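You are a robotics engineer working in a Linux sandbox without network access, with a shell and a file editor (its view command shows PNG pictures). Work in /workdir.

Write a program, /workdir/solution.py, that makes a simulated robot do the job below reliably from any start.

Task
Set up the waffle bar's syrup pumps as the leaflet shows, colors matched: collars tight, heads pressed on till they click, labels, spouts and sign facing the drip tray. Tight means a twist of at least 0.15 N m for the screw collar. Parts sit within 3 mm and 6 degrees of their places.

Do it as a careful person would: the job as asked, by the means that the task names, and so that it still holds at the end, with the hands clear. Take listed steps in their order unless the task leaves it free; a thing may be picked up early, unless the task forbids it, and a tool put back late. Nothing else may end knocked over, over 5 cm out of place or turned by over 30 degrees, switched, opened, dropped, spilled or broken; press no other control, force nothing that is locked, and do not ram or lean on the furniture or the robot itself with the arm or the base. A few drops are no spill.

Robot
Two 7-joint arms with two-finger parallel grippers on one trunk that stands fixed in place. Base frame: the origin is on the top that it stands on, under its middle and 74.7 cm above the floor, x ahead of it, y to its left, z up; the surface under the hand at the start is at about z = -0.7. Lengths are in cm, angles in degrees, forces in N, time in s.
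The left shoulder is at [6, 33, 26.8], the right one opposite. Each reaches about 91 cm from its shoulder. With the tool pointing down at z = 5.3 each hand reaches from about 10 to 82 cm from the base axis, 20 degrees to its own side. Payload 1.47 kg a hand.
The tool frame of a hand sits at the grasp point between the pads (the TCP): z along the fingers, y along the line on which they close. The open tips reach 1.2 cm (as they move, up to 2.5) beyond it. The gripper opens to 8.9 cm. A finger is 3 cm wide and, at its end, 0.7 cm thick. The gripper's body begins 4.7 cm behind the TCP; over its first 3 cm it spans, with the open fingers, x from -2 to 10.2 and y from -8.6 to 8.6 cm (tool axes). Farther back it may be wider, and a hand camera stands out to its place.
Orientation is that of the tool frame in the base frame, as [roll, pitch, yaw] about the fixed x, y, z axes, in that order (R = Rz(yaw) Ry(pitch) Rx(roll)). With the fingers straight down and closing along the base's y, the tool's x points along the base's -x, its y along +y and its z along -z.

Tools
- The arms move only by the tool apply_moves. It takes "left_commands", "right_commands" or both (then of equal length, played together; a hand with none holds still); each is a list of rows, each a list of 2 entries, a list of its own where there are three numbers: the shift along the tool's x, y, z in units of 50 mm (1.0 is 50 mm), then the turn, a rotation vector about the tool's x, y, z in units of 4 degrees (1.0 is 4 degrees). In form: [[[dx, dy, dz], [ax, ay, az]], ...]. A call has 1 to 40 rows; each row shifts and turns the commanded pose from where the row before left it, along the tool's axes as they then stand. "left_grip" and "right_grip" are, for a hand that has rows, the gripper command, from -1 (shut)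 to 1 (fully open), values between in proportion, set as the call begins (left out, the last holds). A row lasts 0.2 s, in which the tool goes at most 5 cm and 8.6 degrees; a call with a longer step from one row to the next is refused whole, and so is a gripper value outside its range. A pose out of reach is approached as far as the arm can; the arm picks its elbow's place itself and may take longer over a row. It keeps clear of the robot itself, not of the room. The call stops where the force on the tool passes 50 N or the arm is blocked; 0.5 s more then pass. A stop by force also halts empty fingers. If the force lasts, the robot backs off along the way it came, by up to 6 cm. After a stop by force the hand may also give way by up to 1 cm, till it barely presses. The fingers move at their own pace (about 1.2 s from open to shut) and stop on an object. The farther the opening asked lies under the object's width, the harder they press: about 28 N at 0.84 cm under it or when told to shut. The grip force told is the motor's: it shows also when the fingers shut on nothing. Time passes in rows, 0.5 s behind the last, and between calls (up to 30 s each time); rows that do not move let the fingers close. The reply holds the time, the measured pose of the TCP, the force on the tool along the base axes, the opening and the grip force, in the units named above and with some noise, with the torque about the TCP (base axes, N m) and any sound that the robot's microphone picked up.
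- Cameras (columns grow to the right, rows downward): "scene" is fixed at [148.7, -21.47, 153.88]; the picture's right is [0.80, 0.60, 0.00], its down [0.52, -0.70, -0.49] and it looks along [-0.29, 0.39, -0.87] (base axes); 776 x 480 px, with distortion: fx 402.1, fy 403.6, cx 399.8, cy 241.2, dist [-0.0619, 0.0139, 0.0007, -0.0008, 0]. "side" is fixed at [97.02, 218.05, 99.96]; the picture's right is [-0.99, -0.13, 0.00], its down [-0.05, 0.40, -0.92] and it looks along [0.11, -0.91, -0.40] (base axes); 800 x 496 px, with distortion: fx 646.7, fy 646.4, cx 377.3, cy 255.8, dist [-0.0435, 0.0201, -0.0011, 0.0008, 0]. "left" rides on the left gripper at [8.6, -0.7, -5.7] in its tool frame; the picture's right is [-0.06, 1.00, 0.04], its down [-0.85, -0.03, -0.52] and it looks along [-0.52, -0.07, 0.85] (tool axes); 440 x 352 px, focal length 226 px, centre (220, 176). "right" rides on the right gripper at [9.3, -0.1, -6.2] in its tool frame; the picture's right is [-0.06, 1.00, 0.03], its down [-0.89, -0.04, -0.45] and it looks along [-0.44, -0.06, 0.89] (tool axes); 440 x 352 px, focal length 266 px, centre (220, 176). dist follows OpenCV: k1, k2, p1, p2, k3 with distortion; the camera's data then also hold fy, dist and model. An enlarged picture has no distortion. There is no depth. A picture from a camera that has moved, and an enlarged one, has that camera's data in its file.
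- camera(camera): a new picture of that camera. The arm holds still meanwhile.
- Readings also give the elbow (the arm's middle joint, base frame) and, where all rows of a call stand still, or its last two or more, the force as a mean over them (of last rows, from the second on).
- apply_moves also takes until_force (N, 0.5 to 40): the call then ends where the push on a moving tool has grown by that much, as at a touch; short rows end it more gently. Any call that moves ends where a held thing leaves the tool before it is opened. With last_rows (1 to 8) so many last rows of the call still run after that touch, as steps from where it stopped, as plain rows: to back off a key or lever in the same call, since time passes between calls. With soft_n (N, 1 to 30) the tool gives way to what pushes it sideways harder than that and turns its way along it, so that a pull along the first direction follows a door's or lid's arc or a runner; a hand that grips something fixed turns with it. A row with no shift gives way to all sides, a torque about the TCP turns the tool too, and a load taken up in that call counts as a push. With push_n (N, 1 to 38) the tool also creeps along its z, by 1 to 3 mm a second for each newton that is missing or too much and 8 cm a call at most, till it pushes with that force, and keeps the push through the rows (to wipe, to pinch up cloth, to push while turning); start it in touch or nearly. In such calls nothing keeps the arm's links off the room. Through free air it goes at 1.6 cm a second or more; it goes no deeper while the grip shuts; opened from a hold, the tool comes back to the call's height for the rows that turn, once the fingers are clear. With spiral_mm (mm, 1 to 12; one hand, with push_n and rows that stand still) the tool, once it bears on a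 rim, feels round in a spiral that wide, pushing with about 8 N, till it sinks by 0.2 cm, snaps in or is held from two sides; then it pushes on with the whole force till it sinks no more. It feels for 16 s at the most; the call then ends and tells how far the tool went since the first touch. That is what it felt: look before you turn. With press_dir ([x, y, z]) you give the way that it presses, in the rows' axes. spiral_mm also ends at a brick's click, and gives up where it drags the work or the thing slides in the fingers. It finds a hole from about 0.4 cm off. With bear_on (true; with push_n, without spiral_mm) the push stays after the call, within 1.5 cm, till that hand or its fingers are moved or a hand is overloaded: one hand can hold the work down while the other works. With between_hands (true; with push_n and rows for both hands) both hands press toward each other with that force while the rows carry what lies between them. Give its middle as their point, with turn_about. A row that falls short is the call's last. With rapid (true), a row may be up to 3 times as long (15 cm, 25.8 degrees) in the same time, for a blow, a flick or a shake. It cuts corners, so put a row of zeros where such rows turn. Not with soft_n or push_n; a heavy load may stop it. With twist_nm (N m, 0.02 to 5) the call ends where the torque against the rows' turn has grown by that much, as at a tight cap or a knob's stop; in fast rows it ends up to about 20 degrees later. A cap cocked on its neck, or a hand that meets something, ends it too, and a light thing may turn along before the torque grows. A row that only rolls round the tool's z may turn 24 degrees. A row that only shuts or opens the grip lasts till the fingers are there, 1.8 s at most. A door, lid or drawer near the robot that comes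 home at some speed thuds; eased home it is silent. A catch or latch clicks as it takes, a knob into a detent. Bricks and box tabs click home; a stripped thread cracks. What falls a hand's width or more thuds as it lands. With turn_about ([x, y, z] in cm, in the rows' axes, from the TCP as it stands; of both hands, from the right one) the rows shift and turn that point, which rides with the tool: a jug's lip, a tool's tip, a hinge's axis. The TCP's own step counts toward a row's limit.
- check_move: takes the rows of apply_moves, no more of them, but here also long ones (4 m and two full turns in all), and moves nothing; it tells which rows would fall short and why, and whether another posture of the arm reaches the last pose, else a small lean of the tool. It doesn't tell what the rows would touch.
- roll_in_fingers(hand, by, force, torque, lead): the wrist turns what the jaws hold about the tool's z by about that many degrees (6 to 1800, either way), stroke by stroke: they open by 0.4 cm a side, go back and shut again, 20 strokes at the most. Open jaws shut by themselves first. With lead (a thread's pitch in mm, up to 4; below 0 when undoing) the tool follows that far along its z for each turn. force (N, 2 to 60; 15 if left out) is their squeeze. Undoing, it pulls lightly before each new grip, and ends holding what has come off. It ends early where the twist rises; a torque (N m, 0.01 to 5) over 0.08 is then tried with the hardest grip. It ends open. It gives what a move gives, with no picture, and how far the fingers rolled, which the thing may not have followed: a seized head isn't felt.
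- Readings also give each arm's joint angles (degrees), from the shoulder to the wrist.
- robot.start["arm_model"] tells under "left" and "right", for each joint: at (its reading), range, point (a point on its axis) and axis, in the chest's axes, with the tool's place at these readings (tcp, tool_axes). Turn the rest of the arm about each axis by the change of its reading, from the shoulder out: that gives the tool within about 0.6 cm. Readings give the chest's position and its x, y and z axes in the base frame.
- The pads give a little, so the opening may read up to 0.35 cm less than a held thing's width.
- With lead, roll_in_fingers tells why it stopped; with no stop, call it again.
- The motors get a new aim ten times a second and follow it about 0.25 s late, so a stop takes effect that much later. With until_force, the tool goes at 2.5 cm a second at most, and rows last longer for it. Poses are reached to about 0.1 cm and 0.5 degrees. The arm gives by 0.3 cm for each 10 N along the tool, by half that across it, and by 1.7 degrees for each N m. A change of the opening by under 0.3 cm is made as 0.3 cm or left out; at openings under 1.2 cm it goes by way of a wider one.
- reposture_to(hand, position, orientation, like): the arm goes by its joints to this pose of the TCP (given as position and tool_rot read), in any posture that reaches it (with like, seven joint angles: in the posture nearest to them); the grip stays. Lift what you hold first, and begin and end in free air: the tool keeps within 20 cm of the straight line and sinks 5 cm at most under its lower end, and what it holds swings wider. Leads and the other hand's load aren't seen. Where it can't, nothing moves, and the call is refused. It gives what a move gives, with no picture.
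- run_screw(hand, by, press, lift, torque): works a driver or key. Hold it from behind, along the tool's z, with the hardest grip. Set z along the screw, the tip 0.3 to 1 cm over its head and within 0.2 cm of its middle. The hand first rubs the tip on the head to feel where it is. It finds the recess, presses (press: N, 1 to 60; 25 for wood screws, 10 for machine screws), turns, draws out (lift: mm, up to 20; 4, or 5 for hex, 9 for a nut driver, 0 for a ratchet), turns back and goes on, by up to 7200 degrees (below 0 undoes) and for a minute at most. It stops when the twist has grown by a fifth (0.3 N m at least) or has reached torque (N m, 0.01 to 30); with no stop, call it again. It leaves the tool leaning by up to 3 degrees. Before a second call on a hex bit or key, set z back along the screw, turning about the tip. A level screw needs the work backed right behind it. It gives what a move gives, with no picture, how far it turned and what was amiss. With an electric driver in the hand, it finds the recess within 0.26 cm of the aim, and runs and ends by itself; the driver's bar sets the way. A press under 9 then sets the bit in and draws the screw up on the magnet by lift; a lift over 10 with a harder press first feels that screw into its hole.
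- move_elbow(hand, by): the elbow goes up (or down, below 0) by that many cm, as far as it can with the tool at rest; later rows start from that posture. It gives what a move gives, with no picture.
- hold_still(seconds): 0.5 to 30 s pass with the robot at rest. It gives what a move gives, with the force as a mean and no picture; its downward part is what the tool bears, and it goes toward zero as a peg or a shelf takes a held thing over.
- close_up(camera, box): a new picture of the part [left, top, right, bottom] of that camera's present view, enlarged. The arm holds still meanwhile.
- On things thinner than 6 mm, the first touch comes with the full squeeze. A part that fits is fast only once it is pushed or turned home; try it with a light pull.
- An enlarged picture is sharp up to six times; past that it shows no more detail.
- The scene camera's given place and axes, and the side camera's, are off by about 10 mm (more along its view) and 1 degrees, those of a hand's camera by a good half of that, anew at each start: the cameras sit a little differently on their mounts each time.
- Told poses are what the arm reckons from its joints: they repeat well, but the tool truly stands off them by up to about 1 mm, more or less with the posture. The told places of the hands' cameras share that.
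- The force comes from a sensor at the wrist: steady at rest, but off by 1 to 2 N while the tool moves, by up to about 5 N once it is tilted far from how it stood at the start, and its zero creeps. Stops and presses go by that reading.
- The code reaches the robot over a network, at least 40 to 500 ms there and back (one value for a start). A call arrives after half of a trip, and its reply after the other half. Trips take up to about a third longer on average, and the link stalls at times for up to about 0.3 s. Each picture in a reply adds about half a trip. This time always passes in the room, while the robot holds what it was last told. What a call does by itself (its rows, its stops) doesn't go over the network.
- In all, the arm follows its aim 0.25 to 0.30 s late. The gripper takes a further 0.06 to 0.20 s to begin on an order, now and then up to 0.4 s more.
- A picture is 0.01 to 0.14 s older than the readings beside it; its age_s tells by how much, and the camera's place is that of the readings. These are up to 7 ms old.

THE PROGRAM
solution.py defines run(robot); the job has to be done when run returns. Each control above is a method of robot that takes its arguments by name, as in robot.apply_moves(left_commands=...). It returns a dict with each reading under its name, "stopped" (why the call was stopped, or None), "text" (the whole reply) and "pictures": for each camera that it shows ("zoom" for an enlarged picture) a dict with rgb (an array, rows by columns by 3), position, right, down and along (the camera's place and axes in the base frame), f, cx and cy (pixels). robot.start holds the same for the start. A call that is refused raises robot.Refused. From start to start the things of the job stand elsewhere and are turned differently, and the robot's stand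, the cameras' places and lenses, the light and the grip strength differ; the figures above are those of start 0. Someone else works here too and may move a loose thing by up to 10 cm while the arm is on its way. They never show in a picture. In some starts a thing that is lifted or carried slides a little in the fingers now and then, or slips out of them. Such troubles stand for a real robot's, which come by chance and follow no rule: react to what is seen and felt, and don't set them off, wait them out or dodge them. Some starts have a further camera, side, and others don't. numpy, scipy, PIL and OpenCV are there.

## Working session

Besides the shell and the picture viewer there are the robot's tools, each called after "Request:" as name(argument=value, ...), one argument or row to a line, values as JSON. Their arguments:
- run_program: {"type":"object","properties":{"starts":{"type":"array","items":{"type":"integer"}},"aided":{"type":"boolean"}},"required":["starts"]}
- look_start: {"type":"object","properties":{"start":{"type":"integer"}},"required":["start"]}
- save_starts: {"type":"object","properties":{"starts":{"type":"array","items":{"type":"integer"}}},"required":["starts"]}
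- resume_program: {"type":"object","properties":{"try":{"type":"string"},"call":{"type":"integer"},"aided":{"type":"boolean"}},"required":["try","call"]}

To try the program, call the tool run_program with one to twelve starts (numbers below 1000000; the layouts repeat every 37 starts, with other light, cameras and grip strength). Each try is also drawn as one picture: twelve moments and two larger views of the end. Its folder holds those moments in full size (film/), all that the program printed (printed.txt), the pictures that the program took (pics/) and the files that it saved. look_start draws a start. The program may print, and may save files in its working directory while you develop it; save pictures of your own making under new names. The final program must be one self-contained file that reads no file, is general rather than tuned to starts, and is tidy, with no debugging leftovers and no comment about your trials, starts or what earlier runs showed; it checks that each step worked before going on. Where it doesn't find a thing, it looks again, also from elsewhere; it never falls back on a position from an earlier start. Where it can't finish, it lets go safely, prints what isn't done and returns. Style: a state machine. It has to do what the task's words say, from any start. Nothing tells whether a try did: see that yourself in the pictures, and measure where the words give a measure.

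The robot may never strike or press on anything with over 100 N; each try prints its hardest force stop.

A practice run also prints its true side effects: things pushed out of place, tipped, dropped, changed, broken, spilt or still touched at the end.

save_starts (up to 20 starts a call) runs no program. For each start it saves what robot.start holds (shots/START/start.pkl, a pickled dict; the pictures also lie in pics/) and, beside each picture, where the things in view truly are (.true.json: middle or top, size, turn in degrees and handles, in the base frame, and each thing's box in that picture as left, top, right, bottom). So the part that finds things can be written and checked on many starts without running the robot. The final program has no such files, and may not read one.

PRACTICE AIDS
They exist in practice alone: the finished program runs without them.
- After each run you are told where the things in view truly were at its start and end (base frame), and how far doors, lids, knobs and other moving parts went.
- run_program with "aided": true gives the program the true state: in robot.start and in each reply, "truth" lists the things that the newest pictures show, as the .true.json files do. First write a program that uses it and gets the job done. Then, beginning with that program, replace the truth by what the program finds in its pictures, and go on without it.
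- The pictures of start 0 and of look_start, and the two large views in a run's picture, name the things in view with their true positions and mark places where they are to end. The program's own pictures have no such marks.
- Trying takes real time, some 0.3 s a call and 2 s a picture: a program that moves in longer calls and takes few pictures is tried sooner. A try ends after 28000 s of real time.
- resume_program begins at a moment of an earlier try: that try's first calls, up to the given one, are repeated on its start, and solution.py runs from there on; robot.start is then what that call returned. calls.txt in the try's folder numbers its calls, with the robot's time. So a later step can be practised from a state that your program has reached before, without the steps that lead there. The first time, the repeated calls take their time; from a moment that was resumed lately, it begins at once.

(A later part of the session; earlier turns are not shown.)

```bash
cd /workdir; python dev/sum.py '033_start43[678]' 40 | cut -c1-170; grep -c "leant" runs/033*/trace.txt | grep -v ":0"; for r in runs/033*; do grep -A2 "== insert \[grate" $r/trace.txt | grep above | head -1 | awk '{printf "%s ",$3}'; done
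```

```text
# 033_start436 Not done: blue pump's head, red pump's head, sign. mem 252 calls 698 pics 196 real 2343s cpu 197s
    100 grate: spiral
    193 red crock/pick: {'stopped': 'the held thing left the tool'}
    218 red crock/pick: REFUSED 6.   9.  -4. 114. -71.  59. 111.] it found no way there; nothing moved
    221 red crock/pick: REFUSED 6.   9.  -4. 114. -71.  59. 111.] it found no way there; nothing moved
    226 red crock/pick: REFUSED 8.   7.  -3. 114. -67.  60.  98.] it found no way there; nothing moved
    230 red crock/pick: REFUSED 8.   6.  -3. 113. -65.  62.  95.] it found no way there; nothing moved
    232 red crock/pick: REFUSED 6.   9.  -4. 114. -71.  59. 111.] it found no way there; nothing moved
    232 red crock/pick:  the left arm has no free way
    243 red crock/pick: REFUSED 6.   4.  -3. 109. -67.  63. 104.] it found no way there; nothing moved
    246 red crock/pick: REFUSED 6.   4.  -3. 109. -67.  63. 104.] it found no way there; nothing moved
    252 red crock/pick: REFUSED 6.   4.  -3. 109. -67.  63. 104.] it found no way there; nothing moved
    256 red crock/pick: REFUSED 8.   4.   3. 109. -66.  64.  99.] it found no way there; nothing moved
    258 red crock/pick: REFUSED 6.   4.  -3. 109. -67.  63. 104.] it found no way there; nothing moved
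    258 red crock/pick:  the left arm has no free way
    268 red crock/pick: REFUSED 6.   5.  -3. 109. -66.  64. 102.] it found no way there; nothing moved
    271 red crock/pick: REFUSED 6.   5.  -3. 109. -66.  64. 102.] it found no way there; nothing moved
    277 red crock/pick: REFUSED 6.   5.  -3. 109. -66.  64. 102.] it found no way there; nothing moved
    280 red crock/pick: REFUSED 9.   4.   1. 109. -65.  64.  96.] it found no way there; nothing moved
    282 red crock/pick: REFUSED 6.   5.  -3. 109. -66.  64. 102.] it found no way there; nothing moved
    282 red crock/pick:  the left arm has no free way
    297 red crock/pick:  the fingers met something
    317 red crock: put_down
    354 red crock: spiral
    525 blue collar/pick: {'heard': 'thud'}
    698 blue head/trace:  the left arm has no free way
    698 blue head: seek
    698 blue head/seek:  the left arm has no free way
    698 red head/locate:  the left arm has no free way
    698 red head/locate:  the left arm has no free way
    698 red head/locate:  the left arm has no free way
    698 blue head: seek
    698 blue head/seek:  the left arm has no free way
    698 red head/locate:  the left arm has no free way
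    698 red head/locate:  the left arm has no free way
    698 red head/locate:  the left arm has no free way
    698 blue head: seek
    698 blue head/seek:  the left arm has no free way
    698 blue head: seek
    698 blue head/seek:  the left arm has no free way
    698 red head/locate:  the left arm has no free way
# 033_start437 The syrup pumps are set up. mem 250 calls 909 pics 264 real 3070s cpu 257s
    231 red crock:  SLID 0.39 0.77 vs grasp [-0.13  0.    0.89] [-0.1 -0.8  0.2] ERR[-0.03  0.05 -0.  ] tilt 0.8/0 yaw 94.0
    268 orange barrel/pick: {'heard': 'thud'}
    297 orange barrel/carry_over: REFUSED 6.   13.   78.   63.   88. -123.] it found no way there; nothing moved
    302 orange barrel:  SLID 0.27 0.4 vs grasp [-0.05 -0.03 -0.09] [-0.   0.2 -1. ] ERR[0.01 0.02 0.19] tilt 1.2/1 yaw 58.0
    361 red barrel/pick:  the right arm has no free way
    369 red barrel/pick:  the right arm has no free way
    377 red barrel/pick:  the right arm has no free way
    393 red barrel: put_down
    420 red barrel/pick: {'heard': 'thud'}
    515 orange collar: hand_over
    531 orange collar/carry_over: REFUSED 3.  -5.   0. 129.   0.  56. -86.] it found no way there; nothing moved
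    801 red head/carry_over: {'stopped': 'the held thing left the tool'}
    801 red head/carry_over:  the part slipped out of the fingers
    857 red head/press: {'stopped': 'the force on the tool passed its limit at 50 N (the readings are from after the stop)', 'heard': 'snap'}
# 033_start438 Not done: sign. mem 575 calls 1304 pics 432 real 5182s cpu 1236s
    129 grate: spiral
    290 blue barrel: put_down
    459 blue collar/pick: {'heard': 'thud'}
    530 red collar: hand_over
    622 orange head: hand_over
    696 blue head/pick: {'heard': 'thud'}
    723 blue head: hand_over
    858 sign/pick: {'heard': 'thud'}
    904 sign: spiral
    904 sign/insert:  the part does not go in
    904 sign: put_down
    934 sign: put_down
    936 sign/put_down: REFUSED 8.   21.   77.   97.   72. -129.] it found no way there; nothing moved
    940 sign/put_down: {'the right upper arm leant on something, up to 7 N': ''}
    941 sign/put_down: {'the right upper arm leant on something, up to 34 N': '', 'hardest press of base, trunk or arm so far': '34 N'}
    942 sign/put_down: {'stopped': 'the arm was blocked (upper arm on something outside)', 'the right upper arm leant on something, up to 68 N': '', 'hardest press of bas
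    943 sign/put_down: {'the right upper arm leant on something, up to 64 N': '', 'heard': 'thud', 'hardest press of base, trunk or arm so far': '68 N'}
    944 sign/put_down: {'stopped': 'the arm was blocked (upper arm on something outside)', 'the right upper arm leant on something, up to 64 N': '', 'heard': 'thud, thud'
    945 sign/locate: {'the right upper arm leant on something, up to 56 N': '', 'hardest press of base, trunk or arm so far': '68 N'}
    946 sign/locate: {'the right upper arm leant on something, up to 41 N': '', 'hardest press of base, trunk or arm so far': '68 N'}
    970 sign: seek
    1022 sign: seek
    1074 sign: seek
    1119 sign: seek
    1170 sign: seek
    1215 sign: seek
    1259 sign: seek
runs/033_start438/trace.txt:7
runs/033_start440/trace.txt:4
runs/033_start442/trace.txt:4
0.04 0.06 0.01 0.08 0.02 0.6 0.65 0.5 0.54 0.6 0.5 0.02 
```

```bash
cd /workdir && ls && wc -l src/*.py && ls runs 2>/dev/null | tail -30
```

```text
__pycache__
dev
mk.sh
old
pics
runs
shots
solution.py
src
start0
tmp
    95 src/p1_base.py
   159 src/p2_shapes.py
    71 src/p3_arm.py
   224 src/p4_sight.py
   239 src/p5_find.py
   188 src/p6_move.py
   216 src/p7_plan.py
   692 src/p8_job.py
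  1884 total
031_start338
031_start340
031_start342
031_start343
031_start345
031_start352
032_start372
032_start373
032_start376
032_start378
032_start383
032_start387
032_start388
032_start390
032_start391
032_start394
032_start396
032_start404
033_start410
033_start419
033_start426
033_start427
033_start432
033_start435
033_start436
033_start437
033_start438
033_start440
033_start442
033_start443
```

```bash
cd /workdir && cat src/p6_move.py
```

```text
# ------------------------------------------------------------------ moving

OPEN, CRUISE = 8.9, 11.5
PICTURE = np.array([440, 352])
STILL = [[0, 0, 0], [0, 0, 0]]
RISES = (0, 4, 9, 15, 22)


class Obstacles:
    """The table, the board and the things to keep clear of."""

    def __init__(self, board, things):
        self.board, self.things = board, things
        self.cloud = np.vstack([carry(thing.pose, thing.shape.skin) for thing in things])
        self.tree = cKDTree(self.cloud[np.concatenate([np.full(len(thing.shape.skin), thing.shape is not PEDESTAL) for thing in things])])

    def room(self, shape, pose, most=2.0):
        """How far a shape stays from the things."""
        corners = carry(pose, shape.corners)
        near = self.cloud[((self.cloud > corners.min(0) - most) & (self.cloud < corners.max(0) + most)).all(1)]
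        return shape.distance(carry(inverse(pose), near)).min(initial=most)

    def headroom(self, shape, pose):
        """How far a shape stays from the board and the table."""
        return over_floor(self.board, carry(pose, shape.corners)).min()

    def link_room(self, spines):
        """How far arms stay from everything; each is given by a chain of points along its links."""
        beads = np.stack([spines[:, k] * (1 - share) + spines[:, k + 1] * share for k in range(3) for share in np.linspace(0.16, 1, 7)])
        apart = np.minimum(self.tree.query(beads, distance_upper_bound=15)[0], beads[..., 2] - self.board[2, 3])
        return np.minimum(apart[:3].min(0) - SHOULDER_RADIUS, apart[3:].min(0) - LINK_RADIUS)


def why_stopped(reply):
    return reply.get("stopped") or next((key for key in reply if "out of reach" in key), None)


class Arm:
    """One arm with its gripper and camera; both arms share the readings."""

    def __init__(self, robot, side, readings):
        self.robot, self.side, self.readings = robot, side, readings
        self.chain = Chain(readings["arm_model"][side], readings["chest position"], readings["chest axes"])
        self.shoulder, self.aim = self.chain.points[0], self.pose
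        self.outward = np.sign(self.shoulder[1])
        picture = readings["pictures"][side]
        self.mount = inverse(self.pose) @ frame(picture["position"], picture["right"], picture["along"])
        self.focus, self.lens = picture["f"], Lens()
        self.held, self.hold, self.imprint, self.held_width, self.heard = None, None, None, 0.0, ""

    def reading(self, name):
        return np.array(self.readings[f"{self.side}_{name}"])

    @property
    def pose(self):
        T = shift(*self.reading("position"))
        T[:3, :3] = Rotation.from_euler("xyz", self.reading("tool_rot"), degrees=True).as_matrix()
        return T

    @property
    def width(self):
        return float(self.reading("gripper_width"))

    def body(self):
        """The links and the gripper, as things."""
        spine = self.chain.forward(self.reading("joint angles")[None])[1][0, SPINE]
        links = Shape([("vague", rod(a, b, LINK_RADIUS)) for a, b in zip(spine, spine[1:])], [spine], grain=2.5)
        return [Thing("links", links, np.eye(4)), Thing("hand", hand(self.width), self.pose)]

    def call(self, control, aim=None, **arguments):
        """Calls the robot, keeping its readings, its commanded pose and its sounds; what is held has to stay held."""
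        reply = getattr(self.robot, control)(**arguments)
        self.readings.update(reply)
        self.aim = self.pose if aim is None or why_stopped(reply) else aim
        self.heard += str(reply.get("heard") or "")
        if self.held:
            self.held.pose = self.pose @ self.hold
            if "left the tool" in str(why_stopped(reply)) or self.width < max(self.held_width - 1.1, self.held_width * 0.4):
                self.held.gone, self.held = True, None
                raise Trouble("the part slipped out of the fingers")
        return reply

    def rows(self, rows, aim=None, **options):
        return why_stopped(self.call("apply_moves", aim, **{f"{self.side}_commands": rows}, **options))

    def line(self, goal, step=2.0, **options):
        """Moves straight to a pose in rows of about this step; gives why it was stopped, if it was."""
        length, swing = gap(self.aim, goal)
        poses = [blend(self.aim, goal, share) for share in np.linspace(0, 1, int(max(length / step, swing / 6)) + 2)]
        for first in range(0, len(poses) - 1, 40):
            leg = poses[first:first + 41]
            rows = [[list((inverse(a) @ b)[:3, 3] / 5), list(turn_between(a, b) / 4)] for a, b in zip(leg, leg[1:])]
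            stopped = self.rows(rows, leg[-1], **options)
            if stopped:
                return stopped
        return None

    def swing(self, goal, joints, stages):
        """Moves to a pose by the joints, in so many stages; gives why it was stopped, if it was."""
        postures = np.linspace(self.reading("joint angles"), joints, stages + 1)[1:]
        for pose, posture in zip([*self.chain.forward(postures)[0][:-1], goal], postures):
            stopped = why_stopped(self.call("reposture_to", pose, hand=self.side, position=list(pose[:3, 3]), like=list(posture),
                                            orientation=list(Rotation.from_matrix(pose[:3, :3]).as_euler("xyz", degrees=True))))
            if stopped:
                return stopped
        return None

    def grip(self, width):
        self.rows([STILL], self.aim, **{f"{self.side}_grip": float(np.clip(2 * width / OPEN - 1, -1, 1))})

    def bear_down(self, most):
        """Pushes down harder and harder, giving way sideways, until something clicks or the push is this hard."""
        rest = self.reading("force")
        for _ in range(int(6 + most / 3)):
            force = self.reading("force") - rest
            if "snap" in self.heard or force[2] > most or self.line(shift(*0.025 * force[:2], -0.2) @ self.aim):
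                break
        self.line(self.pose)

    def bodies(self, pose):
        return [(hand(self.width), pose)] + ([(self.held.shape, pose @ self.hold)] if self.held else [])

    def room(self, obstacles, pose):
        """How far the gripper and what it holds would stay from the things."""
        return min(obstacles.room(*body) for body in self.bodies(pose))

    def height(self, obstacles, pose):
        """How far the gripper and what it holds would stay over the board."""
        return min(carry(at, shape.corners)[:, 2].min() for shape, at in self.bodies(pose)) - obstacles.board[2, 3]

    def can_swing(self, obstacles, start, end):
        """Whether the joints can go straight from one posture to another, high over all that may lie about."""
        poses, points, _ = self.chain.forward(np.linspace(start, end, int(np.abs((end - start) * [3, 3, 2, 3, 2, 2, 1]).max() / 10) + 2))
        return (obstacles.link_room(points[:, SPINE]).min() > 0
                and all(self.height(obstacles, pose) > CRUISE - 1.2 for pose in poses)
                and all(self.room(obstacles, pose) > 1.2 for pose in poses))

    def route(self, goal, obstacles, level):
        """The lowest way to a pose from some level up: the poses and postures to swing through between rising and sinking."""
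        ends = [shift(z=max(CRUISE - self.height(obstacles, pose), 0) + rise) @ pose for pose in (self.aim, goal) for rise in RISES]
        bends = [shift(x, y * self.outward, 36) @ turn(spin * Z) @ DOWN for x, y in ((48, 30), (54, 5)) for spin in (180, 90, -90)]
        poses, count = ends + bends, len(RISES)
        joints, reached, *_ = self.chain.solve(poses)
        joints[:count, 6] += 360 * np.round((self.reading("joint angles")[6] - joints[:count, 6]) / 360)
        if not reached[0]:
            joints[0], reached[0] = self.reading("joint angles"), True
        usable = [k for k, pose in enumerate(poses) if reached[k] and self.room(obstacles, pose) > 1.2]
        pairs = sorted(((a, b) for a in usable for b in usable if a < count <= b < 2 * count and a + b - count >= level),
                       key=lambda pair: pair[0] ** 2 + (pair[1] - count) ** 2)
        free = functools.lru_cache(maxsize=None)(lambda a, b: self.can_swing(obstacles, joints[a], joints[b]))
        for way in pairs + [(a, bend, b) for a, b in pairs for bend in usable if bend >= 2 * count]:
            if all(map(free, way, way[1:])):
                return [(poses[k], joints[k]) for k in way]
        raise NoWay(f"the {self.side} arm has no free way")

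    def travel(self, goal, obstacles):
        """Goes to a pose: straight up, over by the joints, and gently down."""
        for level, stages in ((0, 1), (0, 3), (2, 6), (4, 6), (6, 1)):
            (top, _), *swings = self.route(goal, obstacles, level)
            stopped = gap(top, self.aim)[0] > 0.3 and self.line(top)
            try:
                for pose, joints in swings:
                    stopped = stopped or self.swing(pose, joints, stages)
            except self.robot.Refused:
                continue
            stopped = stopped or gap(goal, self.aim)[0] > 0.01 and self.line(goal, 0.5, until_force=10)
            if stopped:
                raise Trouble(f"the {self.side} arm did not get there: {stopped}")
            return
        raise NoWay(f"the {self.side} arm has no free way")

    def facing(self, eye):
        """The tool's pose that puts the camera at this pose."""
        return eye @ inverse(self.mount)

    def shoot(self, points=None):
        """A view from the hand's camera, enlarged on these points."""
        low, high = np.zeros(2), PICTURE
        if points is not None:
            seen = carry(inverse(self.pose @ self.mount @ self.lens.offset), points)
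            pixels = np.clip(PICTURE / 2 + self.focus * seen[:, :2] / np.maximum(seen[:, 2:], 1), 0, PICTURE)
            half = PICTURE / 2 * max(np.max(np.ptp(pixels, axis=0) / PICTURE), 0.25)
            middle = np.clip((pixels.min(0) + pixels.max(0)) / 2, half, PICTURE - half)
            low, high = middle - half, middle + half
        picture = self.call("close_up", self.aim, camera=self.side, box=[round(float(v), 2) for v in (*low, *high)])["pictures"]["zoom"]
        return View(picture, self.lens, self.mount, self.width)
```

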